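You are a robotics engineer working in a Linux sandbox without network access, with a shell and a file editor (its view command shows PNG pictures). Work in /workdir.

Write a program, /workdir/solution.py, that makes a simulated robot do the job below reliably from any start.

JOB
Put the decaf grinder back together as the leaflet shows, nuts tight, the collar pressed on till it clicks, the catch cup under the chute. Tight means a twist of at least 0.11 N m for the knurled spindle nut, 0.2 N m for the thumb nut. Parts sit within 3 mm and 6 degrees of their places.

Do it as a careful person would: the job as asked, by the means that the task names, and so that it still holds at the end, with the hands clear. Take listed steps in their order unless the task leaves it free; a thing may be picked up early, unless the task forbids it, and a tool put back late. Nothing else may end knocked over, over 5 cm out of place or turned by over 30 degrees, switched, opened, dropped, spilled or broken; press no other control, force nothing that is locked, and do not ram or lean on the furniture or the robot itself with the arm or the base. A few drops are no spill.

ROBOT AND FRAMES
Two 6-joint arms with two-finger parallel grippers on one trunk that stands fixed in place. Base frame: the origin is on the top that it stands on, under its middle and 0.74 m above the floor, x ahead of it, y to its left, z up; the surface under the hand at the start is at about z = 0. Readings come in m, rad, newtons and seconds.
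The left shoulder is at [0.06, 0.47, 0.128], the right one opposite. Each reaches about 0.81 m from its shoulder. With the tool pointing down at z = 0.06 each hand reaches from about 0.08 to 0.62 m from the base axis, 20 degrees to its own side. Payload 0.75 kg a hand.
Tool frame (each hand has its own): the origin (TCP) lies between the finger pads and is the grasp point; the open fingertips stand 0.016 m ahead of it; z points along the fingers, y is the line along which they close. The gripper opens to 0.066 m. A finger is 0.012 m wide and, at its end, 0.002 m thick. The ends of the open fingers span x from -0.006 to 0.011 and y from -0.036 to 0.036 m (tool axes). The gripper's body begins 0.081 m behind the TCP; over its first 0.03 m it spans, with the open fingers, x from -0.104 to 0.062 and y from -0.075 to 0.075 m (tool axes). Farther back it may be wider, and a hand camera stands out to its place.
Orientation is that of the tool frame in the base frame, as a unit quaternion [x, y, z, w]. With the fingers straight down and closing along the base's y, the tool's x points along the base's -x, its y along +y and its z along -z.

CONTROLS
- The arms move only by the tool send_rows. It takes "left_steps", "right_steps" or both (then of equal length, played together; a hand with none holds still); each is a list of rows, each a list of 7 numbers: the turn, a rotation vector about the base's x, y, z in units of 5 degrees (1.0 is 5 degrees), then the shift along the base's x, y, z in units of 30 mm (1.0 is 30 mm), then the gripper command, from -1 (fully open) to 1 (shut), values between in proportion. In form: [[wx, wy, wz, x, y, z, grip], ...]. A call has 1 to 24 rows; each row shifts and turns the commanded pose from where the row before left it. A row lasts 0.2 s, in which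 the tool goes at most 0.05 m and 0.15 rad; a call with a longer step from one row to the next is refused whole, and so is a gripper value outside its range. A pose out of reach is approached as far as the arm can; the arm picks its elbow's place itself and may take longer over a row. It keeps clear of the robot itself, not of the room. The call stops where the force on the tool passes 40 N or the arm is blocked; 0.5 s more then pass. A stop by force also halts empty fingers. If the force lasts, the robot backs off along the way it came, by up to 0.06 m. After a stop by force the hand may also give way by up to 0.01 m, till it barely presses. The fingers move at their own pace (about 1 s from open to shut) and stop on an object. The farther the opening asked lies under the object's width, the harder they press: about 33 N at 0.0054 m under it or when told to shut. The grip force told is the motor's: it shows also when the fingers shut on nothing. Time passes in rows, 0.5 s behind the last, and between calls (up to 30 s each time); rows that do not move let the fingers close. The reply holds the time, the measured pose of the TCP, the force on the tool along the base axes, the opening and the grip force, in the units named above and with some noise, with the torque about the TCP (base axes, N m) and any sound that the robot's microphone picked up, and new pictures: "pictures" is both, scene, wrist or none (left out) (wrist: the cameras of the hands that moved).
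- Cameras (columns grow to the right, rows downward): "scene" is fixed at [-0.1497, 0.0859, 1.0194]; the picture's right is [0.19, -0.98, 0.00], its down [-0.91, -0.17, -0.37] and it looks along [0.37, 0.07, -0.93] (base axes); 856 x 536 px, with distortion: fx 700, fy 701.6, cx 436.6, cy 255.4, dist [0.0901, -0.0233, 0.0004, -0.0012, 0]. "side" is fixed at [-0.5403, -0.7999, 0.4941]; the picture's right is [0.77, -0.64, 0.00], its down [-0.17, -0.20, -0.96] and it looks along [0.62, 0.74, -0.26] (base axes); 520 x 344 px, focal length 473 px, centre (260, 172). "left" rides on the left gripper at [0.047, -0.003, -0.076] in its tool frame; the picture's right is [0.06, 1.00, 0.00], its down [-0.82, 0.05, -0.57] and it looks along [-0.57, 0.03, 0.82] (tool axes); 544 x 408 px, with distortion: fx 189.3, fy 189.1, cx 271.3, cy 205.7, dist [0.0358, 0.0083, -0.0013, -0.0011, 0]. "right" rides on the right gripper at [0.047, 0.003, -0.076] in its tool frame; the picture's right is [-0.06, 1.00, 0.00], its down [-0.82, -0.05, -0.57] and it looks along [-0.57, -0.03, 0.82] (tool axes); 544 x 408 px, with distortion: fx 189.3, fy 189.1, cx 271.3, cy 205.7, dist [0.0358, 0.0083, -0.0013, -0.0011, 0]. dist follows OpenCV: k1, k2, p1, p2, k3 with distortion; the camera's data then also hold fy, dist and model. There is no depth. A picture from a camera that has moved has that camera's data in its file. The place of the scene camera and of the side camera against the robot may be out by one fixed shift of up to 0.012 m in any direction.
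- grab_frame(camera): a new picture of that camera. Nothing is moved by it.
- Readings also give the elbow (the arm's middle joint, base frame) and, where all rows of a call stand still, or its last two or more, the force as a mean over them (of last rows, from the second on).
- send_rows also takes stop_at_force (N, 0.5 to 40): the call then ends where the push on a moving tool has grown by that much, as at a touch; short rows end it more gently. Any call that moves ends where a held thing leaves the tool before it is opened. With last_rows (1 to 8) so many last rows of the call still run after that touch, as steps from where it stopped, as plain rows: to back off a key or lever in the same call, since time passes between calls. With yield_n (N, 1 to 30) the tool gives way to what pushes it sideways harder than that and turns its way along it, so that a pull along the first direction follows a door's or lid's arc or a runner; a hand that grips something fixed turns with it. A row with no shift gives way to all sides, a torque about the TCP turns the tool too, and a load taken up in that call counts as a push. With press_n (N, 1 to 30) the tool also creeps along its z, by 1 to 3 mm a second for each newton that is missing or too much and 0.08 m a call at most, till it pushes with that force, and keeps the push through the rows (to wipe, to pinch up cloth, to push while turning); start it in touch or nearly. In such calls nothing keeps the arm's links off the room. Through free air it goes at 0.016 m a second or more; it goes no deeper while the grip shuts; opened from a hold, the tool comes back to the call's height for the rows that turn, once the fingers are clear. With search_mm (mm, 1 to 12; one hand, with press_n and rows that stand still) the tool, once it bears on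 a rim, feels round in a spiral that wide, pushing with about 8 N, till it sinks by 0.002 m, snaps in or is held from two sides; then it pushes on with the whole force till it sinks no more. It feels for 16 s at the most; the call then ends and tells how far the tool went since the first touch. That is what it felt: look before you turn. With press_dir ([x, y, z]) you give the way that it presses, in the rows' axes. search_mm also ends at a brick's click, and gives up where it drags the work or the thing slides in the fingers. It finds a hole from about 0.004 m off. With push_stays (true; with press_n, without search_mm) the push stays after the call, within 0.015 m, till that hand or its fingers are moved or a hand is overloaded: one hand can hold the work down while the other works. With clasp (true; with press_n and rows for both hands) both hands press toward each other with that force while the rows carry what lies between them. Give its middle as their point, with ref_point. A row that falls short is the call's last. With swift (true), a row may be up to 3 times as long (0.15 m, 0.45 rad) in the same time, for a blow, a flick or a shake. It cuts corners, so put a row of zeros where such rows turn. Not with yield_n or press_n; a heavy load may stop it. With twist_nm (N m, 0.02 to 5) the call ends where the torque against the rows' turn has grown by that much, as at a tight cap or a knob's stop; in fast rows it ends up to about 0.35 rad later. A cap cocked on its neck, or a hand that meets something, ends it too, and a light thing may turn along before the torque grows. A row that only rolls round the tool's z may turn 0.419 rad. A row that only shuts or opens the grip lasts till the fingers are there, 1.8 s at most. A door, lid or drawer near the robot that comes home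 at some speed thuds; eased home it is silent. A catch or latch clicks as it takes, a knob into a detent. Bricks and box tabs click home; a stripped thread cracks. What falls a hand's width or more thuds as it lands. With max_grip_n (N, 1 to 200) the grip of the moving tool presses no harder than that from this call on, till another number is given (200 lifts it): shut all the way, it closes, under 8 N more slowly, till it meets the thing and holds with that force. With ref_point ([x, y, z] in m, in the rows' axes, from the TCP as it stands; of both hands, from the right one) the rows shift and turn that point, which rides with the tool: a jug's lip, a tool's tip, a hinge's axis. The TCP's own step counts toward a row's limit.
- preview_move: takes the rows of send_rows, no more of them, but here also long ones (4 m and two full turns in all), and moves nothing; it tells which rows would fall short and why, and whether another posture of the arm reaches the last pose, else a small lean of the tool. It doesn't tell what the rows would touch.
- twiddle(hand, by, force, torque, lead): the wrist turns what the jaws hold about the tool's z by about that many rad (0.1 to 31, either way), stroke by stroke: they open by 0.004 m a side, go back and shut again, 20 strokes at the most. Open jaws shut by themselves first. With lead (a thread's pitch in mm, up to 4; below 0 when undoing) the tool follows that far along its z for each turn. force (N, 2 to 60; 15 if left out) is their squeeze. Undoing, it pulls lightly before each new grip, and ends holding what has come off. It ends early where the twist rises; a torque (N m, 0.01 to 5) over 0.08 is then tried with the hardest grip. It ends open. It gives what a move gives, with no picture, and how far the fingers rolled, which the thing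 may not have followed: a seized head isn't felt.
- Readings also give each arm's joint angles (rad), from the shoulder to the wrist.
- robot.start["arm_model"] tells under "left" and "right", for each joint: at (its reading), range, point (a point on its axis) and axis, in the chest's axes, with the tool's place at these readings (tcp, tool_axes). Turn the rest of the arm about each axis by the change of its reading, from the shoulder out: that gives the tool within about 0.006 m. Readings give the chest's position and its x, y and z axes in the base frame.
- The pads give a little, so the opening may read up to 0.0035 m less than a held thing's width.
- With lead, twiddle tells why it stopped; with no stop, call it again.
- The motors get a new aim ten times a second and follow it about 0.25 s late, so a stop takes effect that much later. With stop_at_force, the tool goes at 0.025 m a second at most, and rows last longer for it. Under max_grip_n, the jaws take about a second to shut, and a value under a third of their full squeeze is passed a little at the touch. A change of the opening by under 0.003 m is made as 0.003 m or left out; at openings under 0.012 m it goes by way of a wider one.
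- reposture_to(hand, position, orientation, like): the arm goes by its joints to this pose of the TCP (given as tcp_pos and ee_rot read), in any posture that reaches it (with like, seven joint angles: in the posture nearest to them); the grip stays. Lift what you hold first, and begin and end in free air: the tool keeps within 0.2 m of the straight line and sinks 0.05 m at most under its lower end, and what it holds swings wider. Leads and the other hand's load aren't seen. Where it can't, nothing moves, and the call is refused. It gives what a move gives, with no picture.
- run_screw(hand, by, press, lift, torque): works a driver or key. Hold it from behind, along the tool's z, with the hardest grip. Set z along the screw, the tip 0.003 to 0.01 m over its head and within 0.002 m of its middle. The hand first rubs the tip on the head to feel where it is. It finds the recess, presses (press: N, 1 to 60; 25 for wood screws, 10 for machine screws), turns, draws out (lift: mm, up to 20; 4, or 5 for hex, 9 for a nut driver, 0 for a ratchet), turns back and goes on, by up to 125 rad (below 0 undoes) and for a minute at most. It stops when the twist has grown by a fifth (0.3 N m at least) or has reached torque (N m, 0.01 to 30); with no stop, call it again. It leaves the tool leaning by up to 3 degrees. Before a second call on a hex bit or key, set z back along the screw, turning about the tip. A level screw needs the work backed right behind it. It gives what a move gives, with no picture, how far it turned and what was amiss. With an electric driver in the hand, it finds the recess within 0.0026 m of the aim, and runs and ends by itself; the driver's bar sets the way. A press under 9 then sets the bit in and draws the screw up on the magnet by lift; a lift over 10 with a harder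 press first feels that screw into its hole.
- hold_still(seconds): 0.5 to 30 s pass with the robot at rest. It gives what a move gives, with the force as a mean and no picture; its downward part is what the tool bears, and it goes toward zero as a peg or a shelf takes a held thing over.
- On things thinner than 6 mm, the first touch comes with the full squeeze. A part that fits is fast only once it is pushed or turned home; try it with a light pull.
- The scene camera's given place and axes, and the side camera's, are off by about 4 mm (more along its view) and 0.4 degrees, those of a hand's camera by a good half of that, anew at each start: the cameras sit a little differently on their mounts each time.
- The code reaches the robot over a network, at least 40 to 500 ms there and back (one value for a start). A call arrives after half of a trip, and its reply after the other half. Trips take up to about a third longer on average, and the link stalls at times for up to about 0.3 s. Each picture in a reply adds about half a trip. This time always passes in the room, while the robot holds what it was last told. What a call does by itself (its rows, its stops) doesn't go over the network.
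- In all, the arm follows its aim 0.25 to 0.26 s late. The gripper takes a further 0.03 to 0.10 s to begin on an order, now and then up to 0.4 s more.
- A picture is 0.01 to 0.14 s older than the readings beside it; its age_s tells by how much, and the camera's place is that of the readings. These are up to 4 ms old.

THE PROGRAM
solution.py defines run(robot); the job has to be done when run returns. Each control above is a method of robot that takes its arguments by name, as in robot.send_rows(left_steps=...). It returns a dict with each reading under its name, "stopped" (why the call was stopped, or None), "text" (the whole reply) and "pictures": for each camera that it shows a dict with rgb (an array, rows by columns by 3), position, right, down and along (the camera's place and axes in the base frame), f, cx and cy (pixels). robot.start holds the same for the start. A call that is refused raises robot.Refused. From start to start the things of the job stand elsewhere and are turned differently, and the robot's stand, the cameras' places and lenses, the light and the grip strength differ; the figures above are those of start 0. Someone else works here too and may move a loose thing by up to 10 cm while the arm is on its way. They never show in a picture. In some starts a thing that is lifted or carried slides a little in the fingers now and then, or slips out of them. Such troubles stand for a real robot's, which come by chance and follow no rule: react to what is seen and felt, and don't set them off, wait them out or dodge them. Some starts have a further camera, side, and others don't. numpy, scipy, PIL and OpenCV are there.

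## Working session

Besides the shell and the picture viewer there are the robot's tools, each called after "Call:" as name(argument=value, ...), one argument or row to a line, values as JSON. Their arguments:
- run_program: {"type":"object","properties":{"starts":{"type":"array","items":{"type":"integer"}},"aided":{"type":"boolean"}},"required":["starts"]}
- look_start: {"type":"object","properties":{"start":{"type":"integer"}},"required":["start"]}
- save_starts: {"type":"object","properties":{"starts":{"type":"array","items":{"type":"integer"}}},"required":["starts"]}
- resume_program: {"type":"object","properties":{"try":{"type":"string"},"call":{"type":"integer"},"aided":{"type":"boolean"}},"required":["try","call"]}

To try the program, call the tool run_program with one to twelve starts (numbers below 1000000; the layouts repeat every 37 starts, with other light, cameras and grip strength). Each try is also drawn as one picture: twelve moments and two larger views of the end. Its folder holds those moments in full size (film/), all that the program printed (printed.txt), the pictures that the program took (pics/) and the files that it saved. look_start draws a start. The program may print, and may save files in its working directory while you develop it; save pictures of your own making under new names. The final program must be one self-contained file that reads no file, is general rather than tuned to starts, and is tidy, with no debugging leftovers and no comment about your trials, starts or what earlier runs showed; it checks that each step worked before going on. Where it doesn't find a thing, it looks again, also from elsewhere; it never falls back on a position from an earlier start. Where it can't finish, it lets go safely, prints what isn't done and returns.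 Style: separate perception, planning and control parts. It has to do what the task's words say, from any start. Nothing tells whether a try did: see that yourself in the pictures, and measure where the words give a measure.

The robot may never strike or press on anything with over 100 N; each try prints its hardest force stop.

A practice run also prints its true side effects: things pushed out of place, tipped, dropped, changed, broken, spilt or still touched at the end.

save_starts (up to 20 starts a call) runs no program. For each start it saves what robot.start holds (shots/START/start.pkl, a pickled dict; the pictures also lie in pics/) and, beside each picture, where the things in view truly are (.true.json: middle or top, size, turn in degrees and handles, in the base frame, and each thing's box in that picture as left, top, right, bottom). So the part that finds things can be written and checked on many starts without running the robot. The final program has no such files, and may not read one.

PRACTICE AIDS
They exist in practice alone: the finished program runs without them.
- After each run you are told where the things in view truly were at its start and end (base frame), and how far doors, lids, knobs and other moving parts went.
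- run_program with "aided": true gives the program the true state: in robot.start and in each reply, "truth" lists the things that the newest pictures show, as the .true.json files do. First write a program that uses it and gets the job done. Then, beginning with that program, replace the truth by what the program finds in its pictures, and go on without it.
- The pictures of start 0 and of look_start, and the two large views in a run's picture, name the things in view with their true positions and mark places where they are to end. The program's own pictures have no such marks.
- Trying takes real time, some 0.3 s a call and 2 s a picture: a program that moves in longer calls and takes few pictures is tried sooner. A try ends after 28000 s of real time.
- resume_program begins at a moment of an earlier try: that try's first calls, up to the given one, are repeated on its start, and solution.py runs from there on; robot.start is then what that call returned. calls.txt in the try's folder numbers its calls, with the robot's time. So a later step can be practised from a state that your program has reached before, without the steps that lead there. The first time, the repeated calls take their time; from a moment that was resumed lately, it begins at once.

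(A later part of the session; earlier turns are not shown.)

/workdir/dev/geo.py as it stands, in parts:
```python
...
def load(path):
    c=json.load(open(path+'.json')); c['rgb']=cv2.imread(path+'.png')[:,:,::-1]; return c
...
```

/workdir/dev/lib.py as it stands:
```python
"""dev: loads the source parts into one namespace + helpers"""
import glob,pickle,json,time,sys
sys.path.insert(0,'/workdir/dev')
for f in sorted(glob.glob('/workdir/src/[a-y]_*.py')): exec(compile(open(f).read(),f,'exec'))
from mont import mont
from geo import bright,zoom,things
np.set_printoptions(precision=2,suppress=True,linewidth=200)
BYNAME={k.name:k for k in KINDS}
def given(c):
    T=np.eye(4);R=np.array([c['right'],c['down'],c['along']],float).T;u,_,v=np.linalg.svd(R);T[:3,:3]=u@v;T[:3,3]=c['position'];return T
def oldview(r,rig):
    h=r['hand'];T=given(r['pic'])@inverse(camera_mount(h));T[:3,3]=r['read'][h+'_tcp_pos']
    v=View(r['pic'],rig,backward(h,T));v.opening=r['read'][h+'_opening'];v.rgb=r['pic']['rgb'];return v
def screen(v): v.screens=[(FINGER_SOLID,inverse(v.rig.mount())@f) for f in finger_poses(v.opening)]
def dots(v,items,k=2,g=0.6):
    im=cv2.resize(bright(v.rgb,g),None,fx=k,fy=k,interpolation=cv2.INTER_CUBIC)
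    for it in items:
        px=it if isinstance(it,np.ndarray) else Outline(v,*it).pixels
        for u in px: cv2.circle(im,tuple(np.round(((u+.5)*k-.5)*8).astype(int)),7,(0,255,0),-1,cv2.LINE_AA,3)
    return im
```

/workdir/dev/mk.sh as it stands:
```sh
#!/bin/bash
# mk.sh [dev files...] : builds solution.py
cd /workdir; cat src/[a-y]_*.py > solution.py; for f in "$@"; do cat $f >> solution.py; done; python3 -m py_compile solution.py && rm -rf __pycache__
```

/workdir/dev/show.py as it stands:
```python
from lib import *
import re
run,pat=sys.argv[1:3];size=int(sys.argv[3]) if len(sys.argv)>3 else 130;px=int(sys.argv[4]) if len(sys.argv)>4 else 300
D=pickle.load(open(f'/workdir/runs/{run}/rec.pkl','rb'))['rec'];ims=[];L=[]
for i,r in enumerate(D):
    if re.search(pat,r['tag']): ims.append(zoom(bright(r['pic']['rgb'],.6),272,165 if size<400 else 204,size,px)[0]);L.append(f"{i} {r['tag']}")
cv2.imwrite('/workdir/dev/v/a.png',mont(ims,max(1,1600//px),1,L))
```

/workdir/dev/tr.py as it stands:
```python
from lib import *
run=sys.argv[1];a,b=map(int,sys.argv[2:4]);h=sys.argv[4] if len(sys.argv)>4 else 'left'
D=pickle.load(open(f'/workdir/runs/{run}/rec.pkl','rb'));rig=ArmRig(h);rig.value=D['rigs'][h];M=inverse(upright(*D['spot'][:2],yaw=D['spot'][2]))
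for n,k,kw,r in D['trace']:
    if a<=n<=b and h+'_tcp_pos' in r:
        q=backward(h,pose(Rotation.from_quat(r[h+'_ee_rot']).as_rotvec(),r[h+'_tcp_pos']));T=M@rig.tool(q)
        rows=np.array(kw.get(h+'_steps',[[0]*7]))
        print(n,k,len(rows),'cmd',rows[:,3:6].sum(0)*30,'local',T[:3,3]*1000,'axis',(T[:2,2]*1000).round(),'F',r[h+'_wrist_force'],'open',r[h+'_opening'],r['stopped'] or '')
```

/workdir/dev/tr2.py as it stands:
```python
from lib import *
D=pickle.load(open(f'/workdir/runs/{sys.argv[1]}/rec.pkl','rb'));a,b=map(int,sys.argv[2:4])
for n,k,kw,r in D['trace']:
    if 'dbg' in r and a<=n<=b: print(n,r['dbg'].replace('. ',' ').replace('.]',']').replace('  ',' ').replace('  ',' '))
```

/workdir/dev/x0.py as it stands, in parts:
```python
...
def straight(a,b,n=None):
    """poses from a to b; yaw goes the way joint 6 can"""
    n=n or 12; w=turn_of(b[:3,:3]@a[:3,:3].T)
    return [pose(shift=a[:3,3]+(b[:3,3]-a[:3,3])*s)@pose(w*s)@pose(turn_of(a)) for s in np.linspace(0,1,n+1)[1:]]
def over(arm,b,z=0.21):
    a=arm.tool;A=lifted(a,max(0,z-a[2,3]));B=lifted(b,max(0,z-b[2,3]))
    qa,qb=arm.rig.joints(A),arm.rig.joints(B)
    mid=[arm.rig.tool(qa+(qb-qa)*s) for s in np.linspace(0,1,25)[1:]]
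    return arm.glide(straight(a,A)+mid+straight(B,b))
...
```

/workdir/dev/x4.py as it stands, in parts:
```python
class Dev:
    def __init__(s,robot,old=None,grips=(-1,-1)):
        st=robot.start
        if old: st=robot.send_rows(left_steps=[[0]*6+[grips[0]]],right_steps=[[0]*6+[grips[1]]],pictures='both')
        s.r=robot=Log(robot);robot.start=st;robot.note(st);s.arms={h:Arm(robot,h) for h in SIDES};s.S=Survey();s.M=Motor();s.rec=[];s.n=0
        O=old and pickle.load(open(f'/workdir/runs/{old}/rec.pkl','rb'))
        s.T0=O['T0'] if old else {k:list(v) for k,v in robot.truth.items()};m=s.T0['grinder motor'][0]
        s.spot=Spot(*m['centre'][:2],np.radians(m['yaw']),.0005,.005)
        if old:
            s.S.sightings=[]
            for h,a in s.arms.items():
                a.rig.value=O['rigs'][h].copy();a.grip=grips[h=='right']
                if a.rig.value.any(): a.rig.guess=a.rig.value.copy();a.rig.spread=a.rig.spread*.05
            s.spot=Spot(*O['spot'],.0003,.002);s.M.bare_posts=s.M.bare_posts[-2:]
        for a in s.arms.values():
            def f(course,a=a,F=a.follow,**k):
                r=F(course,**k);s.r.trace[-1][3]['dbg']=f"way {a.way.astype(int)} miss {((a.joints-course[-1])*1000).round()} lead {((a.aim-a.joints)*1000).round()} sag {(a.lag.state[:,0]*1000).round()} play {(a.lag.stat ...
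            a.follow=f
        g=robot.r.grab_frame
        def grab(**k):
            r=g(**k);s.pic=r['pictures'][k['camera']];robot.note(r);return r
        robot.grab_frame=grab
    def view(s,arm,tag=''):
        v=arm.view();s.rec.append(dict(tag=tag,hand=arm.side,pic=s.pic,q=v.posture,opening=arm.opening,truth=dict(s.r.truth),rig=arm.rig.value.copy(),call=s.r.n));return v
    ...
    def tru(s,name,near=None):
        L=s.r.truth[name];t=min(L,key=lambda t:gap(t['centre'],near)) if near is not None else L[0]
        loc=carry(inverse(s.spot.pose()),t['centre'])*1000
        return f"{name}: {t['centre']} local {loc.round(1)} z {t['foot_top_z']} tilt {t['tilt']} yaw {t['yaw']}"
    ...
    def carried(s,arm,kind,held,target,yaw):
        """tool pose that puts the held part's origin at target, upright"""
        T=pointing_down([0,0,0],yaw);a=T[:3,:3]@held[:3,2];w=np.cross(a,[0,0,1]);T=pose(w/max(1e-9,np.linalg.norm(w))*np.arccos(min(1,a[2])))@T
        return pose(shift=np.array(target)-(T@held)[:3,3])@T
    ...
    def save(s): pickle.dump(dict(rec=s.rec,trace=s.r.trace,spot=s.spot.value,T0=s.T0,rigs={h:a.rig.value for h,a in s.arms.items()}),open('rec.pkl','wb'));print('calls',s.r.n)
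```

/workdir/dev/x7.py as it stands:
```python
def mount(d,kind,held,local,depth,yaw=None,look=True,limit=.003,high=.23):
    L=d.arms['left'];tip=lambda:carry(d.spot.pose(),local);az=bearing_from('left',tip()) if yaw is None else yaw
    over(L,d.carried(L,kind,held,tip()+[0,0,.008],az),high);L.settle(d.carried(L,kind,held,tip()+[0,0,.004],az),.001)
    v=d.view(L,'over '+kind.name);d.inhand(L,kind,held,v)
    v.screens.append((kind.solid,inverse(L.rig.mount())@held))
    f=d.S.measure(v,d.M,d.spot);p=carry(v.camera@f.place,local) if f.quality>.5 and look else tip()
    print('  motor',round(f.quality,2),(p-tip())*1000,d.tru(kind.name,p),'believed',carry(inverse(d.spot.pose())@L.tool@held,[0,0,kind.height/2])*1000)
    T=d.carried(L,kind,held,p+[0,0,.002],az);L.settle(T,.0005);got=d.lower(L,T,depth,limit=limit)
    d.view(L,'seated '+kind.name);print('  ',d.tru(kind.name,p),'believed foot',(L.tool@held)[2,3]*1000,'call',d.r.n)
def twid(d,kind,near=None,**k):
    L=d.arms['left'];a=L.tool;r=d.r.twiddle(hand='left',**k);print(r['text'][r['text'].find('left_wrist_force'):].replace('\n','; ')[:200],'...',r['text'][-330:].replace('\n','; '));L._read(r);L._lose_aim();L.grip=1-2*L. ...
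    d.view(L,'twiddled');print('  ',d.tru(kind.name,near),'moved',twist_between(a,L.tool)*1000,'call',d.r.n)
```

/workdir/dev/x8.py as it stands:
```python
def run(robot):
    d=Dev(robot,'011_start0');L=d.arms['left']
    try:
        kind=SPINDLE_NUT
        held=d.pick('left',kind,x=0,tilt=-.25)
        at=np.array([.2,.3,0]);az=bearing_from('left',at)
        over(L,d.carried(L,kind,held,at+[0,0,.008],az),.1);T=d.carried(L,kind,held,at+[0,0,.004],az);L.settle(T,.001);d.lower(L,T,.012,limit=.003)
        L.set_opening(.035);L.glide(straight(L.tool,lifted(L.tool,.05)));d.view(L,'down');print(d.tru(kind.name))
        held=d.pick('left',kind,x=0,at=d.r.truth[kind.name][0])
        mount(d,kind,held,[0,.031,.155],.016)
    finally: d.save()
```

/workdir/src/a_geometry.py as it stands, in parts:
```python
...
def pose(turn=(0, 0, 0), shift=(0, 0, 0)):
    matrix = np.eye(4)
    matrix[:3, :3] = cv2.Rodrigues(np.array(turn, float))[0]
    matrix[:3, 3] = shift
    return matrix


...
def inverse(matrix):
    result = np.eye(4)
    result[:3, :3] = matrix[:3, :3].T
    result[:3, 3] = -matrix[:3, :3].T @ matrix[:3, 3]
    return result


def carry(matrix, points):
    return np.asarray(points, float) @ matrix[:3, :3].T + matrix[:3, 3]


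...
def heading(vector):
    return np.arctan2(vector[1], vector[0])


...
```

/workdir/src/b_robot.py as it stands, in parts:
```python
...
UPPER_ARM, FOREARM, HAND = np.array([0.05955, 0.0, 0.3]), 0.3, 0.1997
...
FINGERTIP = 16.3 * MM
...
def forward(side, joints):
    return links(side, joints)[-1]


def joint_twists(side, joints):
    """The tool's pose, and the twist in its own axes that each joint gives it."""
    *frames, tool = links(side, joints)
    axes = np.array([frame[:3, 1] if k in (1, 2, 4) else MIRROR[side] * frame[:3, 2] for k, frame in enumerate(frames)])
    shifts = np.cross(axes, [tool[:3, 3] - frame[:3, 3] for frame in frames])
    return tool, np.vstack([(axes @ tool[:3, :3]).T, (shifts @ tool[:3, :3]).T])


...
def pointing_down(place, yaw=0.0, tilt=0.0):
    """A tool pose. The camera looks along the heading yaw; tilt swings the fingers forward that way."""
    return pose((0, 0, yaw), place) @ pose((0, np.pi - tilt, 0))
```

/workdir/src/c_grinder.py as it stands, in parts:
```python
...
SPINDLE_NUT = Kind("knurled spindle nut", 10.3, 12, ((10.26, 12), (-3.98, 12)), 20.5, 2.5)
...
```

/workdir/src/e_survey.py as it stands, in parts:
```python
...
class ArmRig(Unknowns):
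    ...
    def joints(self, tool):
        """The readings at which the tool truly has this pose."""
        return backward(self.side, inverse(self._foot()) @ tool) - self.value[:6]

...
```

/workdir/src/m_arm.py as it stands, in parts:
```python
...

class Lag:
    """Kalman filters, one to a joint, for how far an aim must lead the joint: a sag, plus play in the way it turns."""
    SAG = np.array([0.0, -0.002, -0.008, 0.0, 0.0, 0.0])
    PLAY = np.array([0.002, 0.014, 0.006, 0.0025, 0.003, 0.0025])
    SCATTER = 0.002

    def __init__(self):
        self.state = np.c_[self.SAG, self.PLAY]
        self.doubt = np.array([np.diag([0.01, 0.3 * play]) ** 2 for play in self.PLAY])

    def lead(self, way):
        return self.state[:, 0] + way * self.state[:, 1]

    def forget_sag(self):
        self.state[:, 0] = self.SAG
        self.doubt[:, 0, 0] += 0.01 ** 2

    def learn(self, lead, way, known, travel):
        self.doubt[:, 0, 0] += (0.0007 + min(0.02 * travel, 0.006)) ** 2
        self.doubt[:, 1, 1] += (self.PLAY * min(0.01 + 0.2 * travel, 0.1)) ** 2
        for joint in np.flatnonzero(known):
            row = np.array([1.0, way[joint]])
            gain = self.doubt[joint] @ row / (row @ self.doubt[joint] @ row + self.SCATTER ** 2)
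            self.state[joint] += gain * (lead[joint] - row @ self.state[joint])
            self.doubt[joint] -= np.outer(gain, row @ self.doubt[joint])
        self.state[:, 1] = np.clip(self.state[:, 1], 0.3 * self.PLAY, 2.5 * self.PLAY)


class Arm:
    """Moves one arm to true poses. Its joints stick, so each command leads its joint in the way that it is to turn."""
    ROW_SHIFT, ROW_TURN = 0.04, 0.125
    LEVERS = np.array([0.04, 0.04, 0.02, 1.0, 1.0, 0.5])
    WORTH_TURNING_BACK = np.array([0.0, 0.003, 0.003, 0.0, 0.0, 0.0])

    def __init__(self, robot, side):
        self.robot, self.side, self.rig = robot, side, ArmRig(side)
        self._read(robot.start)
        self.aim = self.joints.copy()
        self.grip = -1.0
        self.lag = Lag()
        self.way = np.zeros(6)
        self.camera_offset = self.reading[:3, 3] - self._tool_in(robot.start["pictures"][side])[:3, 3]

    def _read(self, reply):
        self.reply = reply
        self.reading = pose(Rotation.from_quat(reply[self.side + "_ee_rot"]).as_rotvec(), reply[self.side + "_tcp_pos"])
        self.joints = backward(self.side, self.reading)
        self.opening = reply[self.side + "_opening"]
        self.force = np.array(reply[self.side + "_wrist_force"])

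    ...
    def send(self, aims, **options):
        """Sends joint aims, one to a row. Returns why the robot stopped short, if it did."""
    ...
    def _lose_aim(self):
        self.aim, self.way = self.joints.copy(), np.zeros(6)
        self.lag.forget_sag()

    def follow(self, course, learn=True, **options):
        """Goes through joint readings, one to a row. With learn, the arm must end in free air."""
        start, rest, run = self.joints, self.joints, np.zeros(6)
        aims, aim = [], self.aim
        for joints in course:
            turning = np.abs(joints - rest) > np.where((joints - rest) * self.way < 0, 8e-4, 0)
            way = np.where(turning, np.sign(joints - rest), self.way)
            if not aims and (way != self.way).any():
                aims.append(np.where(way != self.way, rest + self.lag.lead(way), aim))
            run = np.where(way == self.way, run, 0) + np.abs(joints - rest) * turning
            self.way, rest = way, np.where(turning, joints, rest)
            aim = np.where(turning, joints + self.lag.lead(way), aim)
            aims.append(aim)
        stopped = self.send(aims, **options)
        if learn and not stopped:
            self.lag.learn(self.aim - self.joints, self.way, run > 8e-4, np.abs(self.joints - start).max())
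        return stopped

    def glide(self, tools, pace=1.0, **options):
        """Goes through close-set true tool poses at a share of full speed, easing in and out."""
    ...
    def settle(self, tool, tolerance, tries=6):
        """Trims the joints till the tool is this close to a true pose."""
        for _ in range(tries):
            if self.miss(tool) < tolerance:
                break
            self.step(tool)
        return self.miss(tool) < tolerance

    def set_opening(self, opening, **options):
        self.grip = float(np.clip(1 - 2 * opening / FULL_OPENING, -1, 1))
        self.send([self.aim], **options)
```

```bash
cd /workdir; python3 - <<'E'
s=open('src/m_arm.py').read()
a=s.index('class Lag:');b=s.index('class Arm:')
s=s[:a]+'''class Lag:
    """Kalman filters, one to a joint, for how far an aim must lead the joint: a sag, plus play in the way it turns.

    Both have a fixed part, and a part that grows with the lever of the hand's weight about that joint.
    """
    FIRST = np.array([[0, 0, 2.5, 0], [9, 85, 2, 39], [0, 0, 6, 0], [0, 0, 2.5, 0], [-4, 0, 3.5, 0], [0, 0, 3, 0]]) * 1e-3
    SPREAD = np.array([[2, 0, 1, 0], [8, 20, 3, 8], [8, 30, 2, 5], [2, 30, 1, 0], [4, 30, 1, 5], [2, 0, 1, 0]]) * 1e-3
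    SCATTER = 0.002

    def __init__(self, side):
        self.side = side
        self.state = self.FIRST.copy()
        self.doubt = np.array([np.diag(spread ** 2) for spread in self.SPREAD])

    def _terms(self, joints, way):
        tool, twists = joint_twists(self.side, joints)
        levers = tool[2, :3] @ (twists[3:] + np.cross(twists[:3].T, [0, 0, -HAND / 2]).T)
        return np.c_[np.ones(6), levers, way, way * np.abs(levers)]

    def lead(self, joints, way):
        return (self._terms(joints, way) * self.state).sum(axis=1)

    def learn(self, joints, way, lead, known, travel):
        self.doubt[:, 0, 0] += (0.0007 + min(0.01 * travel, 0.003)) ** 2
        self.doubt[:, 2, 2] += (self.SPREAD[:, 2] * min(0.03 + 0.4 * travel, 0.3)) ** 2
        for joint, terms in enumerate(self._terms(joints, way)):
            variance = terms @ self.doubt[joint] @ terms + self.SCATTER ** 2
            surprise = lead[joint] - terms @ self.state[joint]
            if known[joint]:
                gain = self.doubt[joint] @ terms / variance
                self.state[joint] += gain * surprise
                self.doubt[joint] -= np.outer(gain, terms @ self.doubt[joint])


'''+s[b:]
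s=s.replace("self.lag = Lag()","self.lag = Lag(side)")
s=s.replace('''        self.aim, self.way = self.joints.copy(), np.zeros(6)
        self.lag.forget_sag()
''','''        self.aim, self.anchored = self.joints + self.lag.lead(self.joints, self.way), False

    def anchor(self):
        """Rows only shift the robot's aim; this sets it outright. The hand must be in free air."""
        self.way = np.zeros(6)
        self.aim = self.joints + self.lag.lead(self.joints, self.way)
        tool = forward(self.side, self.aim)
        self._read(self.robot.reposture_to(hand=self.side, position=tool[:3, 3].tolist(), like=self.reply[self.side + "_joint angles"],
                                           orientation=Rotation.from_matrix(tool[:3, :3]).as_quat().tolist()))
        self.anchored = True
''')
s=s.replace("rest + self.lag.lead(way)","rest + self.lag.lead(rest, way)").replace("joints + self.lag.lead(way)","joints + self.lag.lead(joints, way)")
s=s.replace("""        if learn and not stopped:
            self.lag.learn(self.aim - self.joints, self.way, run > 8e-4,""","""        if learn and self.anchored:
            self.lag.learn(self.joints, self.way, self.aim - self.joints, run > 8e-4,""")
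s=s.replace("""        self.way = np.zeros(6)
        self.camera_offset""","""        self.way, self.anchored = np.zeros(6), False
        self.camera_offset""")
open('src/m_arm.py','w').write(s)
s=open('dev/x4.py').read()
a=s.index("                r=F(course,**k)");b=s.index("            a.follow=f")
s=s[:a]+"""                q0=a.joints;r=F(course,**k);s.r.trace[-1][3]['dbg']=f"way {a.way.astype(int)} miss {((a.joints-course[-1])*1000).round()} lead {((a.aim-a.joints)*1000).round()}"
                s.r.trace[-1][3]['lag']=dict(side=a.side,q0=q0,q=a.joints,aim=a.aim,way=a.way,goal=course[-1],ok=k.get('learn',True) and a.anchored);return r
"""+s[b:]
s=s.replace("        g=robot.r.grab_frame\n","""            if a.grip<0 or not old: a.anchor()
        g=robot.r.grab_frame
""")
open('dev/x4.py','w').write(s)
s=open('dev/x7.py').read()
s=s.replace("over(L,d.carried(L,kind,held,tip()+[0,0,.008],az),high);","over(L,d.carried(L,kind,held,tip()+[0,0,.025],az),high);L.glide(straight(L.tool,d.carried(L,kind,held,tip()+[0,0,.006],az)),.4);")
open('dev/x7.py','w').write(s)
s=open('dev/x8.py').read()
s=s.replace("at+[0,0,.008],az),.1);","at+[0,0,.015],az),.1);")
s=s.replace("    finally","        twid(d,kind,by=6.3,force=20,torque=.15,lead=1.25)\n    finally")
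open('dev/x8.py','w').write(s)
E
dev/mk.sh dev/x0.py dev/x4.py dev/x7.py dev/x8.py
```

```text
(no output)
```

Call:
resume_program(
  try="011_start0",
  call=155,
  aided=true,
)

```text
start 0: the program ran to its end; ended at 315 s after 54 calls; force stops 0; side effects: none; picture: runs/017_start0/film.png
truly, at the start (base frame, m): grinder motor middle [0.324, 0.17, 0.078], turned -90.0 degrees; brass bearing middle [0.136, 0.265, 0.004], turned 5.0 degrees; sweeper middle [0.182, 0.249, 0.005], turned 85.0 degrees; cone burr middle [0.268, 0.407, 0.01], turned 144.0 degrees; red bush middle [0.441, 0.303, 0.005], turned -165.0 degrees; burr housing middle [0.357, 0.524, 0.017], turned -1.0 degrees; ring burr middle [0.306, -0.034, 0.014], turned -81.0 degrees; bean hopper middle [0.339, -0.202, 0.038], turned -71.0 degrees; knobbed lid middle [0.155, 0.011, 0.014], turned 133.0 degrees; catch cup middle [0.16, 0.108, 0.029], turned 67.0 degrees; knurled spindle nut middle [0.148, 0.356, 0.006], turned -105.0 degrees; thumb nut middle [0.385, 0.299, 0.007], turned 158.0 degrees; thumb nut middle [0.16, -0.089, 0.007], turned 51.0 degrees; grind collar middle [0.437, -0.084, 0.015], turned -80.0 degrees; grinder leaflet middle [0.575, 0.284, 0.133], turned -90.0 degrees
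truly, at the end (base frame, m): grinder motor middle [0.324, 0.17, 0.078], turned -90.0 degrees; sweeper middle [0.355, 0.17, 0.112], turned 135.0 degrees; cone burr middle [0.355, 0.17, 0.127], turned 115.0 degrees; red bush middle [0.355, 0.17, 0.142], turned -120.0 degrees; burr housing middle [0.357, 0.524, 0.017], turned -1.0 degrees; ring burr middle [0.306, -0.034, 0.014], turned -81.0 degrees; bean hopper middle [0.339, -0.202, 0.038], turned -71.0 degrees; knobbed lid middle [0.155, 0.011, 0.014], turned 133.0 degrees; catch cup middle [0.16, 0.108, 0.029], turned 67.0 degrees; knurled spindle nut middle [0.355, 0.17, 0.16], turned 123.0 degrees; thumb nut middle [0.385, 0.299, 0.007], turned 158.0 degrees; thumb nut middle [0.16, -0.089, 0.007], turned 51.0 degrees; grind collar middle [0.437, -0.084, 0.015], turned -80.0 degrees; tap handle middle [0.285, -0.43, 0.07], turned 90.0 degrees; tap handle middle [0.225, -0.43, 0.07], turned 90.0 degrees; tap handle middle [0.345, -0.43, 0.07], turned 90.0 degrees
pick knurled spindle nut [0.87 0.75] spot-truth [0.4  1.21] err [ 3.2   0.44 -4.8  -0.13 -0.61  0.23] opening 0.0197 32.6 call 7
  in hand q 0.77 at [-0.33 -0.07 17.31] axis [ 253.75   -4.7  -967.26] change [ 0.36 -0.7  -1.02] opening 0.0197
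[[ 2.   4.   6.   8. ]
 [-0.5 -0.5 -0.5 -0.5]
 [-0.4 -0.4 -0.4 -0.4]
 [-0.   1.   2.9  4.7]
 [ 4.7 14.1 17.5 24.9]]
knurled spindle nut: [0.2, 0.299, 0.006] local [-129.2 -123.9    6. ] z [0.0, 0.012] tilt 0 yaw -104.0
pick knurled spindle nut [0.84 0.8 ] spot-truth [-0.22  0.53] err [ 3.07  1.15  2.05 -0.68 -0.15 -1.25] opening 0.0197 32.9 call 24
  in hand q 0.7 at [ 1.64 -0.14 20.01] axis [  11.48   -3.12 -999.93] change [ 0.25 -0.13 -1.05] opening 0.0197
  in hand q 0.53 at [ 2.2  -0.13 21.7 ] axis [ -38.43   -1.02 -999.26] change [0.56 0.01 1.69] opening 0.0192
  motor 0.93 [0.18 0.24 0.24] knurled spindle nut: [0.354, 0.171, 0.164] local [ -1.   29.9 164. ] z [0.158, 0.17] tilt 0 yaw -85.0 believed [ -0.39  30.06 164.63]
[[ 2.   4.   6. ]
 [-0.2 -0.2 -0.2]
 [-0.2 -0.3 -0.3]
 [ 0.2  2.1  4. ]
 [11.9 13.5 16.5]]
   knurled spindle nut: [0.355, 0.17, 0.16] local [ -0.   30.9 160. ] z [0.154, 0.167] tilt 1 yaw -82.0 believed foot 155.13920296785565 call 40
left_wrist_force: [-1.5, 0.3, -0.8]; left_mean force: [-1.49, 0.66, -0.84]; left_wrist_torque: [-0.02, -0.12, 0.01]; left_opening: 0.0; left_grip_force: 6.1; left_joint angles: [0.77, 0.225, 0.0, 1.42 ... 01]; right_opening: 0.066; right_grip_force: 0.0; right_joint angles: [-0.257, -0.485, 0.0, 1.916, 0.023, 1.695, -0.251]; right_elbow: [-0.0241, -0.4482, 0.4209]; chest position: [-0.0001, 0.0001, 0.1279]; chest axes: [[1.0, 0.0, 0.0], [0.0, 1.0, 0.0], [0.0, 0.0, 1.0]]; fingers rolled: 2.618; strokes: 2; stopped: the grip shut on nothing
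   knurled spindle nut: [0.355, 0.17, 0.16] local [ -0.   30.9 160. ] z [0.154, 0.166] tilt 0 yaw 123.0 moved [   9.61    5.   2510.81    1.94   -0.31   -6.25] call 41
calls 41
```

```bash
cd /workdir/dev; python3 tr2.py 017_start0 0 60; tail -5 ../runs/017_start0/calls.txt
```

```text
3 way [ 1 1 1 -1 -1 1] miss [ 2 2 3 -3 -5 -2] lead [ 0 1 3 0 -3 5]
4 way [-1 1 1 1 -1 1] miss [-2 -1 1 0 1 1] lead [-2 2 2 4 -4 4]
5 way [ 1 1 1 1 -1 1] miss [-2 -0 3 4 -5 1] lead [ 4 2 -0 1 1 4]
6 way [ 1 1 1 -1 -1 1] miss [-0 2 -0 4 -1 3] lead [ 3 1 1 -4 -0 2]
8 way [ 1 -1 -1 -1 1 -1] miss [ 4 6 1 -3 -1 -2] lead [ 0 -22 -12 -1 7 0]
9 way [-1 1 1 1 -1 1] miss [-4 -4 0 0 3 2] lead [ 2 1 0 2 -3 3]
10 way [ 1 1 1 1 -1 -1] miss [ 4 2 -3 -1 1 4] lead [ 2 -2 3 4 -4 -6]
11 way [-1 1 1 1 -1 -1] miss [ 2 1 -1 1 1 -0] lead [-2 -2 3 1 -5 -4]
12 way [-1 1 1 -1 -1 -1] miss [ 2 -1 -2 1 6 -2] lead [-3 1 4 -4 -9 -2]
13 way [-1 1 1 -1 -1 1] miss [ 3 -8 -3 0 11 -1] lead [ -3 7 5 -3 -14 3]
14 way [-1 1 1 -1 -1 1] miss [ 3 -13 -5 -0 18 -3] lead [ -3 12 7 -3 -22 5]
16 way [-1 -1 -1 -1 1 1] miss [-1 -4 0 -7 2 4] lead [ 1 -26 -11 4 2 -2]
17 way [-1 1 1 -1 -1 -1] miss [ 2 -1 1 1 -1 -8] lead [-3 3 0 1 -3 1]
18 way [-1 1 1 -1 -1 1] miss [-6 1 1 4 -1 -7] lead [ 4 2 -0 -3 -3 11]
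19 way [ 1 1 1 -1 -1 1] miss [-3 -1 -2 4 4 -5] lead [ 8 3 2 -5 -7 14]
20 way [ 1 1 1 -1 -1 1] miss [ 8 -1 2 -6 -3 14] lead [-1 4 -1 3 -3 -2]
21 way [-1 1 1 1 -1 -1] miss [ 8 0 1 -6 -1 12] lead [ -7 4 -2 10 -3 -11]
22 way [-1 1 -1 1 1 -1] miss [ 4 3 1 -1 -3 2] lead [ -6 -0 -13 8 6 -8]
23 way [-1 -1 -1 1 1 -1] miss [-2 -1 -5 4 7 -7] lead [ -2 -22 -8 3 -3 1]
25 way [-1 -1 -1 1 1 -1] miss [-3 -3 1 1 -0 -5] lead [ -0 -20 -12 4 2 -4]
26 way [-1 -1 1 -1 -1 1] miss [ -3 -24 -1 -1 -0 1] lead [ -0 -22 0 0 -4 4]
27 way [ 1 1 1 -1 -1 -1] miss [ 3 13 1 -2 -2 -4] lead [ 2 -2 -1 2 -3 0]
28 way [-1 -1 1 1 -1 1] miss [-0 11 -3 3 2 1] lead [ -2 -39 2 3 -5 5]
29 way [-1 -1 1 -1 -1 1] miss [-0 8 2 4 -4 2] lead [ -1 -42 -1 -5 -0 4]
30 way [-1 -1 1 -1 1 -1] miss [-2 2 0 -2 4 -4] lead [ 0 -38 -2 -1 -0 3]
31 way [ 1 -1 1 1 -1 1] miss [-0 1 0 4 3 1] lead [ 3 -39 -2 -0 -7 7]
32 way [ 1 -1 1 -1 -1 1] miss [ 1 -0 -2 4 2 1] lead [ 2 -37 2 -8 -7 6]
33 way [ 1 -1 1 -1 -1 -1] miss [ 2 -0 1 -6 -1 4] lead [ 0 -37 0 2 -5 -3]
34 way [-1 -1 1 1 -1 -1] miss [ 1 -1 0 -5 1 1] lead [ -3 -36 0 7 -7 -2]
35 way [-1 1 -1 1 1 -1] miss [ 2 0 2 -1 -3 1] lead [ -4 -4 -14 6 3 -3]
36 way [-1 1 -1 1 1 -1] miss [ 1 1 1 -1 -1 1] lead [ -4 -5 -13 6 2 -3]
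37 way [-1 1 -1 1 1 -1] miss [ 0 1 1 2 -1 -1] lead [ -4 -6 -14 3 3 -2]
38 way [-1 1 1 -1 -1 -1] miss [-0 -0 -0 2 1 -3] lead [-3 -5 0 -3 -5 1]
39 way [-1 1 1 -1 -1 1] miss [ 0 -4 -1 2 1 -1] lead [-4 -1 1 -2 -5 6]
40 way [-1 1 1 -1 -1 1] miss [-0 -7 -3 2 2 -1] lead [-4 4 3 -3 -7 7]
205 262.0 s send_rows
206 263.0 s send_rows
207 263.1 s grab_frame
208 314.4 s twiddle
209 314.5 s grab_frame
```

```bash
cd /workdir/dev; python3 show.py 017_start0 'held|over|seated|twid' 130 260; python3 tr.py 017_start0 38 41; python3 - <<'E'
import pickle
D=pickle.load(open('/workdir/runs/017_start0/rec.pkl','rb'))
for t in D['trace'][-2:]: print({k:v for k,v in t[3].items() if k not in('truth','lag') and 'right' not in k and 'chest' not in k})
E
```

```text
38 send_rows 3 cmd [-0.33  2.07 -5.49] local [  1.11  32.39 175.42] axis [ -6. -13.] F [2.7, -5.7, 11.9] open 0.019 
39 send_rows 3 cmd [ 0.01 -0.01 -2.13] local [  1.21  32.39 175.35] axis [-2. -9.] F [3.0, -4.5, 13.5] open 0.019 
40 send_rows 2 cmd [ 0.08 -0.08 -2.83] local [  1.21  32.38 175.27] axis [ 1. -6.] F [1.2, -2.6, 16.5] open 0.019 
41 twiddle 1 cmd [0 0 0] local [  0.41  30.81 181.13] axis [ -5. -12.] F [-1.5, 0.3, -0.8] open 0.0 the grip shut on nothing
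{'stopped': None, 't': 263.0, 'left_tcp_pos': [0.3557, 0.1726, 0.1769], 'left_ee_rot': [0.367, 0.93, -0.015, -0.02], 'left_wrist_force': [1.2, -2.6, 16.5], 'left_wrist_torque': [0.3, 0.12, -0.06], 'left_opening': 0.019, 'left_grip_force': 32.8, 'left_joint angles': [0.768, 0.229, 0.0, 1.443, 0.042, 1.494, 0.012], 'left_elbow': [0.151, 0.382, 0.4069], "left joints allow a turn about the tool's z of": [2.967, -2.967], 'dbg': 'way [-1  1  1 -1 -1  1] miss [-0. -7. -3.  2.  2. -1.] lead [-4.  4.  3. -3. -7.  7.]'}
{'stopped': 'the grip shut on nothing', 't': 314.4, 'left_tcp_pos': [0.3541, 0.1734, 0.1828], 'left_ee_rot': [0.998, -0.061, -0.027, 0.005], 'left_wrist_force': [-1.5, 0.3, -0.8], 'left_mean force': [-1.49, 0.66, -0.84], 'left_wrist_torque': [-0.02, -0.12, 0.01], 'left_opening': 0.0, 'left_grip_force': 6.1, 'left_joint angles': [0.77, 0.225, 0.0, 1.428, 0.04, 1.52, -2.496], 'left_elbow': [0.1498, 0.3832, 0.4069], 'fingers rolled': 2.618, 'strokes': 2}
```

View /workdir/runs/017_start0/film.png

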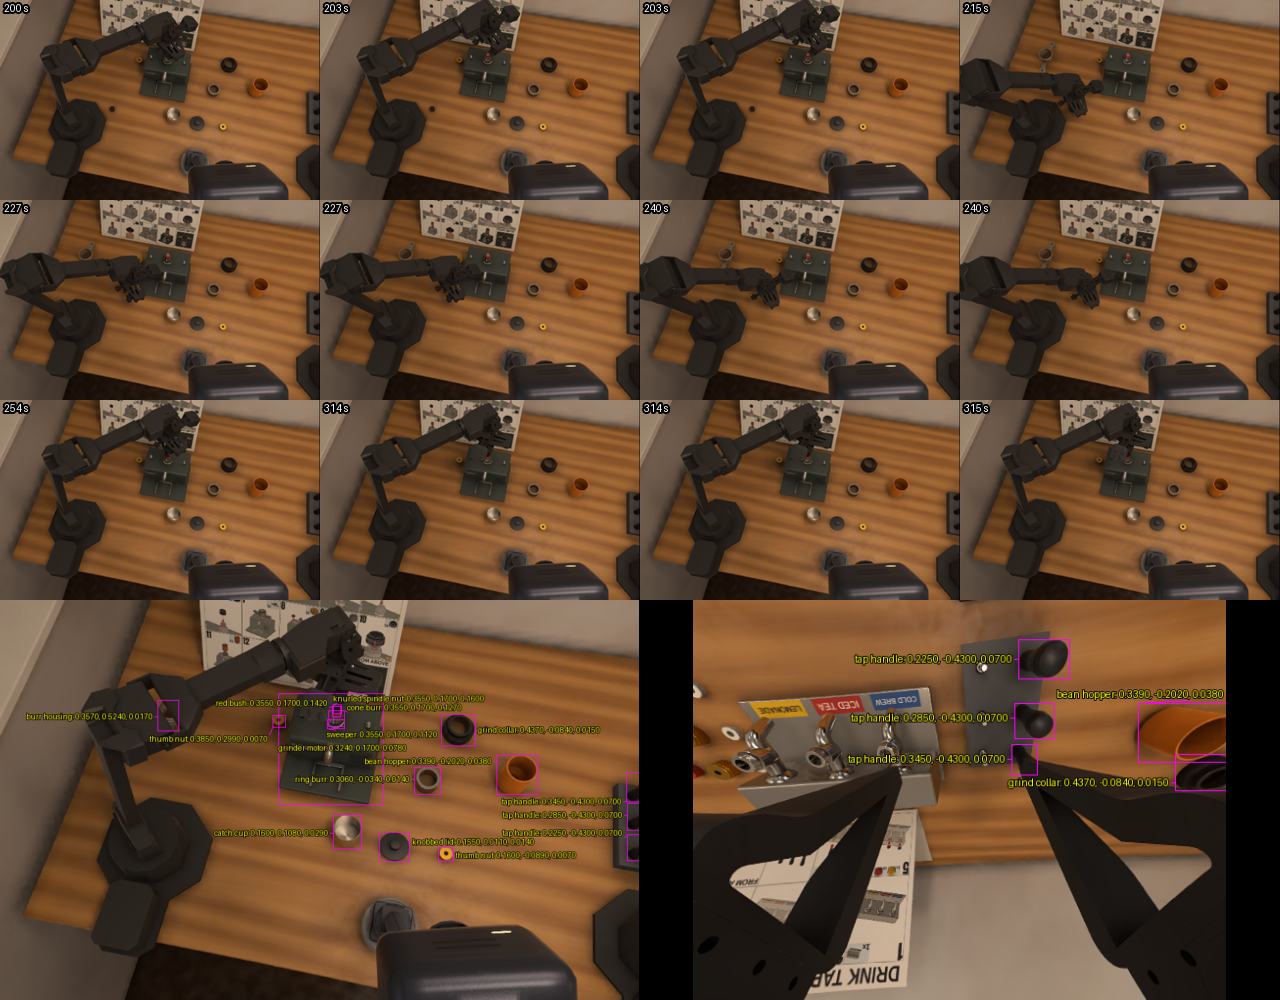

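```bash
cd /workdir; cat >> dev/x7.py <<'E'
def roll(L,to,step=.145,**k):
    n=int(abs(to-L.aim[5])/step)+1
    return L.send([np.r_[L.aim[:5],L.aim[5]+(to-L.aim[5])*(i+1)/n] for i in range(n)],**k)
def own(d,kind,local,tipz,tq,strokes,lo=-2.5,hi=2.5):
    L=d.arms['left'];p=carry(d.spot.pose(),local)
    for k in range(strokes):
        q0=L.joints[5];st=roll(L,lo,twist_nm=tq);t=L.reply['left_wrist_torque']
        d.view(L,'stroke');print('turned',round(L.joints[5]-q0,2),'tq',t,'F',L.force,'open',L.opening,'at',carry(inverse(d.spot.pose()),L.tool[:3,3])*1000,d.tru(kind.name,p).split('local')[1],st,[l for l in L.reply['text'].split('\n') if 'sound' in l or 'heard' in l],'call',d.r.n)
        if st:return
        L.set_opening(kind.width+.009);roll(L,hi)
        T=pointing_down([*p[:2],tipz+FINGERTIP],heading(-L.tool[:3,0]));L.settle(T,.0007)
        L.set_opening(0)
E
cat > dev/x8.py <<'E'
def run(robot):
    d=Dev(robot,'017_start0',(1,-1));L=d.arms['left'];L.way=np.array([-1,1,1,-1,-1,1.])
    try: own(d,SPINDLE_NUT,[0,.031,0],.150,.16,14)
    finally: d.save()
E
dev/mk.sh dev/x0.py dev/x4.py dev/x7.py dev/x8.py
```

```text
(no output)
```

Call:
resume_program(
  try="017_start0",
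  call=206,
  aided=true,
)

```text
start 0: the program ran to its end; ended at 470 s after 107 calls; force stops 0; side effects: gr nut is still touched; picture: runs/018_start0/film.png
truly, at the start (base frame, m): grinder motor middle [0.324, 0.17, 0.078], turned -90.0 degrees; brass bearing middle [0.136, 0.265, 0.004], turned 5.0 degrees; sweeper middle [0.182, 0.249, 0.005], turned 85.0 degrees; cone burr middle [0.268, 0.407, 0.01], turned 144.0 degrees; red bush middle [0.441, 0.303, 0.005], turned -165.0 degrees; burr housing middle [0.357, 0.524, 0.017], turned -1.0 degrees; ring burr middle [0.306, -0.034, 0.014], turned -81.0 degrees; bean hopper middle [0.339, -0.202, 0.038], turned -71.0 degrees; knobbed lid middle [0.155, 0.011, 0.014], turned 133.0 degrees; catch cup middle [0.16, 0.108, 0.029], turned 67.0 degrees; knurled spindle nut middle [0.148, 0.356, 0.006], turned -105.0 degrees; thumb nut middle [0.385, 0.299, 0.007], turned 158.0 degrees; thumb nut middle [0.16, -0.089, 0.007], turned 51.0 degrees; grind collar middle [0.437, -0.084, 0.015], turned -80.0 degrees; grinder leaflet middle [0.575, 0.284, 0.133], turned -90.0 degrees
truly, at the end (base frame, m): grinder motor middle [0.324, 0.171, 0.078], turned -90.0 degrees; sweeper middle [0.356, 0.17, 0.112], turned 135.0 degrees; cone burr middle [0.356, 0.171, 0.127], turned 116.0 degrees; red bush middle [0.356, 0.17, 0.141], turned -119.0 degrees; burr housing middle [0.357, 0.524, 0.017], turned -1.0 degrees; ring burr middle [0.306, -0.034, 0.014], turned -81.0 degrees; bean hopper middle [0.339, -0.202, 0.038], turned -71.0 degrees; knobbed lid middle [0.155, 0.011, 0.014], turned 133.0 degrees; catch cup middle [0.16, 0.108, 0.029], turned 67.0 degrees; knurled spindle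 nut middle [0.355, 0.171, 0.153], turned -103.0 degrees; thumb nut middle [0.385, 0.299, 0.007], turned 158.0 degrees; thumb nut middle [0.16, -0.089, 0.007], turned 51.0 degrees; grind collar middle [0.437, -0.084, 0.015], turned -80.0 degrees; tap handle middle [0.285, -0.43, 0.07], turned 90.0 degrees; tap handle middle [0.225, -0.43, 0.07], turned 90.0 degrees; tap handle middle [0.345, -0.43, 0.07], turned 90.0 degrees
turned -2.51 tq [-0.08, -0.11, 0.06] F [-7.1  5.4  8.1] open 0.019 at [ -0.    30.22 173.47]  [ -0.   30.9 160. ] z [0.154, 0.166] tilt 0 yaw 133.0 None [] call 2
turned -5.01 tq [-0.23, -0.05, 0.05] F [-1.5  1.3 -8.4] open 0.019 at [ -0.62  29.61 165.86]  [ -1.   30.9 159. ] z [0.153, 0.165] tilt 0 yaw -153.0 None [] call 14
turned -5.0 tq [0.04, -0.18, 0.07] F [-6.   3.8  0.1] open 0.019 at [ -0.26  30.6  163.68]  [ -1.   30.9 158. ] z [0.152, 0.164] tilt 0 yaw -80.0 None [] call 26
turned -5.0 tq [-0.03, -0.35, 0.06] F [-9.6  5.6  0.5] open 0.019 at [ -0.5  29.5 164.6]  [ -1.   30.9 157. ] z [0.151, 0.163] tilt 0 yaw -7.0 None [] call 38
turned -4.99 tq [-0.2, -0.19, 0.06] F [-3.7  2.4 -9.7] open 0.019 at [ -0.32  30.63 167.35]  [ -1.   30.9 156. ] z [0.15, 0.162] tilt 0 yaw 64.0 None [] call 50
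turned -4.99 tq [-0.15, -0.28, 0.08] F [-6.8  5.2 -0.2] open 0.019 at [ -0.19  29.74 163.81]  [ -1.   30.9 155. ] z [0.149, 0.161] tilt 0 yaw 137.0 None [] call 62
turned -5.0 tq [-0.02, -0.28, 0.02] F [-5.8  3.7  0.1] open 0.0192 at [ -0.32  30.25 164.34]  [ -1.   30.9 154. ] z [0.148, 0.16] tilt 0 yaw -151.0 None [] call 74
turned -5.0 tq [0.27, 0.2, 0.03] F [-2.   1.3  1.7] open 0.019 at [ -0.29  31.84 164.98]  [ -1.   30.9 153. ] z [0.147, 0.159] tilt 0 yaw -78.0 None [] call 86
turned -0.44 tq [-0.09, -0.17, -0.06] F [-4.1  3.6  0. ] open 0.0194 at [ -1.87  31.78 166.97]  [ -1.   30.9 153. ] z [0.147, 0.159] tilt 0 yaw -103.0 stopped in row 4 (left hand): the torque grew by the amount asked; the commanded pose is now the measured one [] call 97
calls 97
```

```bash
cd /workdir; cat > dev/x8.py <<'E'
def run(robot):
    d=Dev(robot,'018_start0',(1,-1));L=d.arms['left'];L.way=np.array([-1,1,1,-1,-1,1.]);q0=L.joints[5]
    try:
        for k,s in enumerate([-.04]*16+[-.15]*8+[.06]*8):
            L.send([L.aim+[0,0,0,0,0,s]]);tq=np.array(L.reply['left_wrist_torque'])@L.reading[:3,2]
            y=''
            if k%4==3: d.view(L);y=d.tru(SPINDLE_NUT.name)[-45:]
            print(f'aim {L.aim[5]-q0:.2f} q {L.joints[5]-q0:.3f} tq {tq:.2f}',y,[l for l in L.reply['text'].split('\n') if 'sound' in l or 'heard' in l] or '')
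    finally: d.save()
E
dev/mk.sh dev/x0.py dev/x4.py dev/x7.py dev/x8.py; tail -2 runs/018_start0/calls.txt
```

```text
312 469.6 s send_rows
313 469.7 s grab_frame
```

Call:
resume_program(
  try="018_start0",
  call=312,
  aided=true,
)

```text
start 0: the program ran to its end; ended at 502 s after 42 calls; force stops 0; side effects: gr nut is still touched; picture: runs/019_start0/film.png
truly, at the start (base frame, m): grinder motor middle [0.324, 0.17, 0.078], turned -90.0 degrees; brass bearing middle [0.136, 0.265, 0.004], turned 5.0 degrees; sweeper middle [0.182, 0.249, 0.005], turned 85.0 degrees; cone burr middle [0.268, 0.407, 0.01], turned 144.0 degrees; red bush middle [0.441, 0.303, 0.005], turned -165.0 degrees; burr housing middle [0.357, 0.524, 0.017], turned -1.0 degrees; ring burr middle [0.306, -0.034, 0.014], turned -81.0 degrees; bean hopper middle [0.339, -0.202, 0.038], turned -71.0 degrees; knobbed lid middle [0.155, 0.011, 0.014], turned 133.0 degrees; catch cup middle [0.16, 0.108, 0.029], turned 67.0 degrees; knurled spindle nut middle [0.148, 0.356, 0.006], turned -105.0 degrees; thumb nut middle [0.385, 0.299, 0.007], turned 158.0 degrees; thumb nut middle [0.16, -0.089, 0.007], turned 51.0 degrees; grind collar middle [0.437, -0.084, 0.015], turned -80.0 degrees; grinder leaflet middle [0.575, 0.284, 0.133], turned -90.0 degrees
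truly, at the end (base frame, m): grinder motor middle [0.324, 0.17, 0.078], turned -90.0 degrees; sweeper middle [0.356, 0.17, 0.112], turned 135.0 degrees; cone burr middle [0.356, 0.171, 0.127], turned 116.0 degrees; red bush middle [0.356, 0.17, 0.141], turned -119.0 degrees; burr housing middle [0.357, 0.524, 0.017], turned -1.0 degrees; ring burr middle [0.306, -0.034, 0.014], turned -81.0 degrees; bean hopper middle [0.339, -0.202, 0.038], turned -71.0 degrees; knobbed lid middle [0.155, 0.011, 0.014], turned 133.0 degrees; catch cup middle [0.16, 0.108, 0.029], turned 67.0 degrees; knurled spindle nut middle [0.355, 0.17, 0.153], turned -80.0 degrees; thumb nut middle [0.385, 0.299, 0.007], turned 158.0 degrees; thumb nut middle [0.16, -0.089, 0.007], turned 51.0 degrees; grind collar middle [0.437, -0.084, 0.015], turned -80.0 degrees; tap handle middle [0.285, -0.43, 0.07], turned 90.0 degrees; tap handle middle [0.225, -0.43, 0.07], turned 90.0 degrees; tap handle middle [0.345, -0.43, 0.07], turned 90.0 degrees
aim -0.04 q 0.000 tq -0.40  
aim -0.08 q -0.046 tq -0.38  
aim -0.12 q -0.087 tq -0.36  
aim -0.16 q -0.133 tq -0.32 0.9 153. ] z [0.147, 0.159] tilt 0 yaw -103.0 
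aim -0.20 q -0.171 tq -0.34  
aim -0.24 q -0.217 tq -0.27  
aim -0.28 q -0.250 tq -0.28  
aim -0.32 q -0.298 tq -0.25 0.9 153. ] z [0.147, 0.159] tilt 0 yaw -103.0 
aim -0.36 q -0.337 tq -0.25  
aim -0.40 q -0.382 tq -0.16  
aim -0.44 q -0.424 tq -0.16  
aim -0.48 q -0.464 tq -0.14 0.9 153. ] z [0.147, 0.159] tilt 0 yaw -103.0 
aim -0.52 q -0.500 tq -0.17  
aim -0.56 q -0.537 tq -0.25  
aim -0.60 q -0.578 tq -0.34  
aim -0.64 q -0.613 tq -0.37 0.9 153. ] z [0.147, 0.159] tilt 0 yaw -103.0 
aim -0.79 q -0.762 tq -0.36  
aim -0.94 q -0.926 tq -0.21  
aim -1.09 q -1.080 tq -0.09  
aim -1.24 q -1.217 tq -0.38 0.9 153. ] z [0.147, 0.159] tilt 0 yaw -103.0 
aim -1.39 q -1.362 tq -0.31  
aim -1.54 q -1.533 tq -0.18  
aim -1.69 q -1.674 tq -0.25  
aim -1.84 q -1.820 tq -0.35 0.9 153. ] z [0.147, 0.159] tilt 0 yaw -103.0 
aim -1.78 q -1.798 tq 0.19  
aim -1.72 q -1.745 tq 0.23  
aim -1.66 q -1.686 tq 0.23  
aim -1.60 q -1.621 tq 0.17 30.9 153. ] z [0.147, 0.159] tilt 0 yaw -93.0 
aim -1.54 q -1.560 tq 0.15  
aim -1.48 q -1.496 tq 0.15  
aim -1.42 q -1.436 tq 0.08  
aim -1.36 q -1.376 tq 0.10 30.9 153. ] z [0.147, 0.159] tilt 0 yaw -80.0 
calls 33
```

```bash
cd /workdir; cat > dev/x8.py <<'E'
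def run(robot):
    d=Dev(robot,'019_start0',(1,-1));L=d.arms['left'];L.way=np.array([-1,1,1,-1,-1,1.]);q0=L.joints[5];out=[]
    try:
        for k,s in enumerate([.1]*4+[-.1]*3+[-.05]*16+[.05]*10):
            L.send([L.aim+[0,0,0,0,0,s]]);tq=np.array(L.reply['left_wrist_torque'])@L.reading[:3,2]
            d.view(L);out.append(f"{L.joints[5]-q0:.2f}/{tq:.2f}/{d.r.truth[SPINDLE_NUT.name][0]['yaw']:.0f}")
        print(' '.join(out))
    finally: d.save()
E
dev/mk.sh dev/x0.py dev/x4.py dev/x7.py dev/x8.py; tail -2 runs/019_start0/calls.txt
```

```text
353 501.4 s send_rows
354 501.5 s grab_frame
```

Call:
resume_program(
  try="019_start0",
  call=353,
  aided=true,
)

```text
start 0: the program ran to its end; ended at 537 s after 68 calls; force stops 0; side effects: gr nut is still touched; picture: runs/020_start0/film.png
truly, at the start (base frame, m): grinder motor middle [0.324, 0.17, 0.078], turned -90.0 degrees; brass bearing middle [0.136, 0.265, 0.004], turned 5.0 degrees; sweeper middle [0.182, 0.249, 0.005], turned 85.0 degrees; cone burr middle [0.268, 0.407, 0.01], turned 144.0 degrees; red bush middle [0.441, 0.303, 0.005], turned -165.0 degrees; burr housing middle [0.357, 0.524, 0.017], turned -1.0 degrees; ring burr middle [0.306, -0.034, 0.014], turned -81.0 degrees; bean hopper middle [0.339, -0.202, 0.038], turned -71.0 degrees; knobbed lid middle [0.155, 0.011, 0.014], turned 133.0 degrees; catch cup middle [0.16, 0.108, 0.029], turned 67.0 degrees; knurled spindle nut middle [0.148, 0.356, 0.006], turned -105.0 degrees; thumb nut middle [0.385, 0.299, 0.007], turned 158.0 degrees; thumb nut middle [0.16, -0.089, 0.007], turned 51.0 degrees; grind collar middle [0.437, -0.084, 0.015], turned -80.0 degrees; grinder leaflet middle [0.575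, 0.284, 0.133], turned -90.0 degrees
truly, at the end (base frame, m): grinder motor middle [0.326, 0.169, 0.078], turned -90.0 degrees; sweeper middle [0.357, 0.169, 0.112], turned 135.0 degrees; cone burr middle [0.357, 0.17, 0.127], turned 116.0 degrees; red bush middle [0.357, 0.169, 0.141], turned -119.0 degrees; burr housing middle [0.357, 0.524, 0.017], turned -1.0 degrees; ring burr middle [0.306, -0.034, 0.014], turned -81.0 degrees; bean hopper middle [0.339, -0.202, 0.038], turned -71.0 degrees; knobbed lid middle [0.155, 0.011, 0.014], turned 133.0 degrees; catch cup middle [0.16, 0.108, 0.029], turned 67.0 degrees; knurled spindle nut middle [0.357, 0.17, 0.153], turned -76.0 degrees; thumb nut middle [0.385, 0.299, 0.007], turned 158.0 degrees; thumb nut middle [0.16, -0.089, 0.007], turned 51.0 degrees; grind collar middle [0.437, -0.084, 0.015], turned -80.0 degrees; tap handle middle [0.285, -0.43, 0.07], turned 90.0 degrees; tap handle middle [0.225, -0.43, 0.07], turned 90.0 degrees; tap handle middle [0.345, -0.43, 0.07], turned 90.0 degrees
0.11/0.07/-74 0.21/0.04/-68 0.30/0.06/-62 0.40/0.04/-57 0.32/-0.06/-61 0.22/-0.10/-67 0.12/-0.09/-73 0.07/-0.11/-76 0.02/-0.14/-78 -0.03/-0.15/-81 -0.08/-0.16/-84 -0.13/-0.21/-86 -0.18/-0.21/-89 -0.23/-0.25/-91 -0.28/-0.24/-93 -0.33/-0.24/-96 -0.38/-0.26/-98 -0.43/-0.27/-100 -0.49/-0.07/-101 -0.54/-0.04/-101 -0.60/-0.11/-101 -0.64/-0.17/-101 -0.69/-0.20/-101 -0.67/0.22/-101 -0.62/0.20/-99 -0.57/0.22/-96 -0.52/0.22/-93 -0.47/0.19/-91 -0.42/0.14/-88 -0.36/0.11/-85 -0.31/0.09/-82 -0.25/0.07/-79 -0.21/0.05/-76
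calls 34
```

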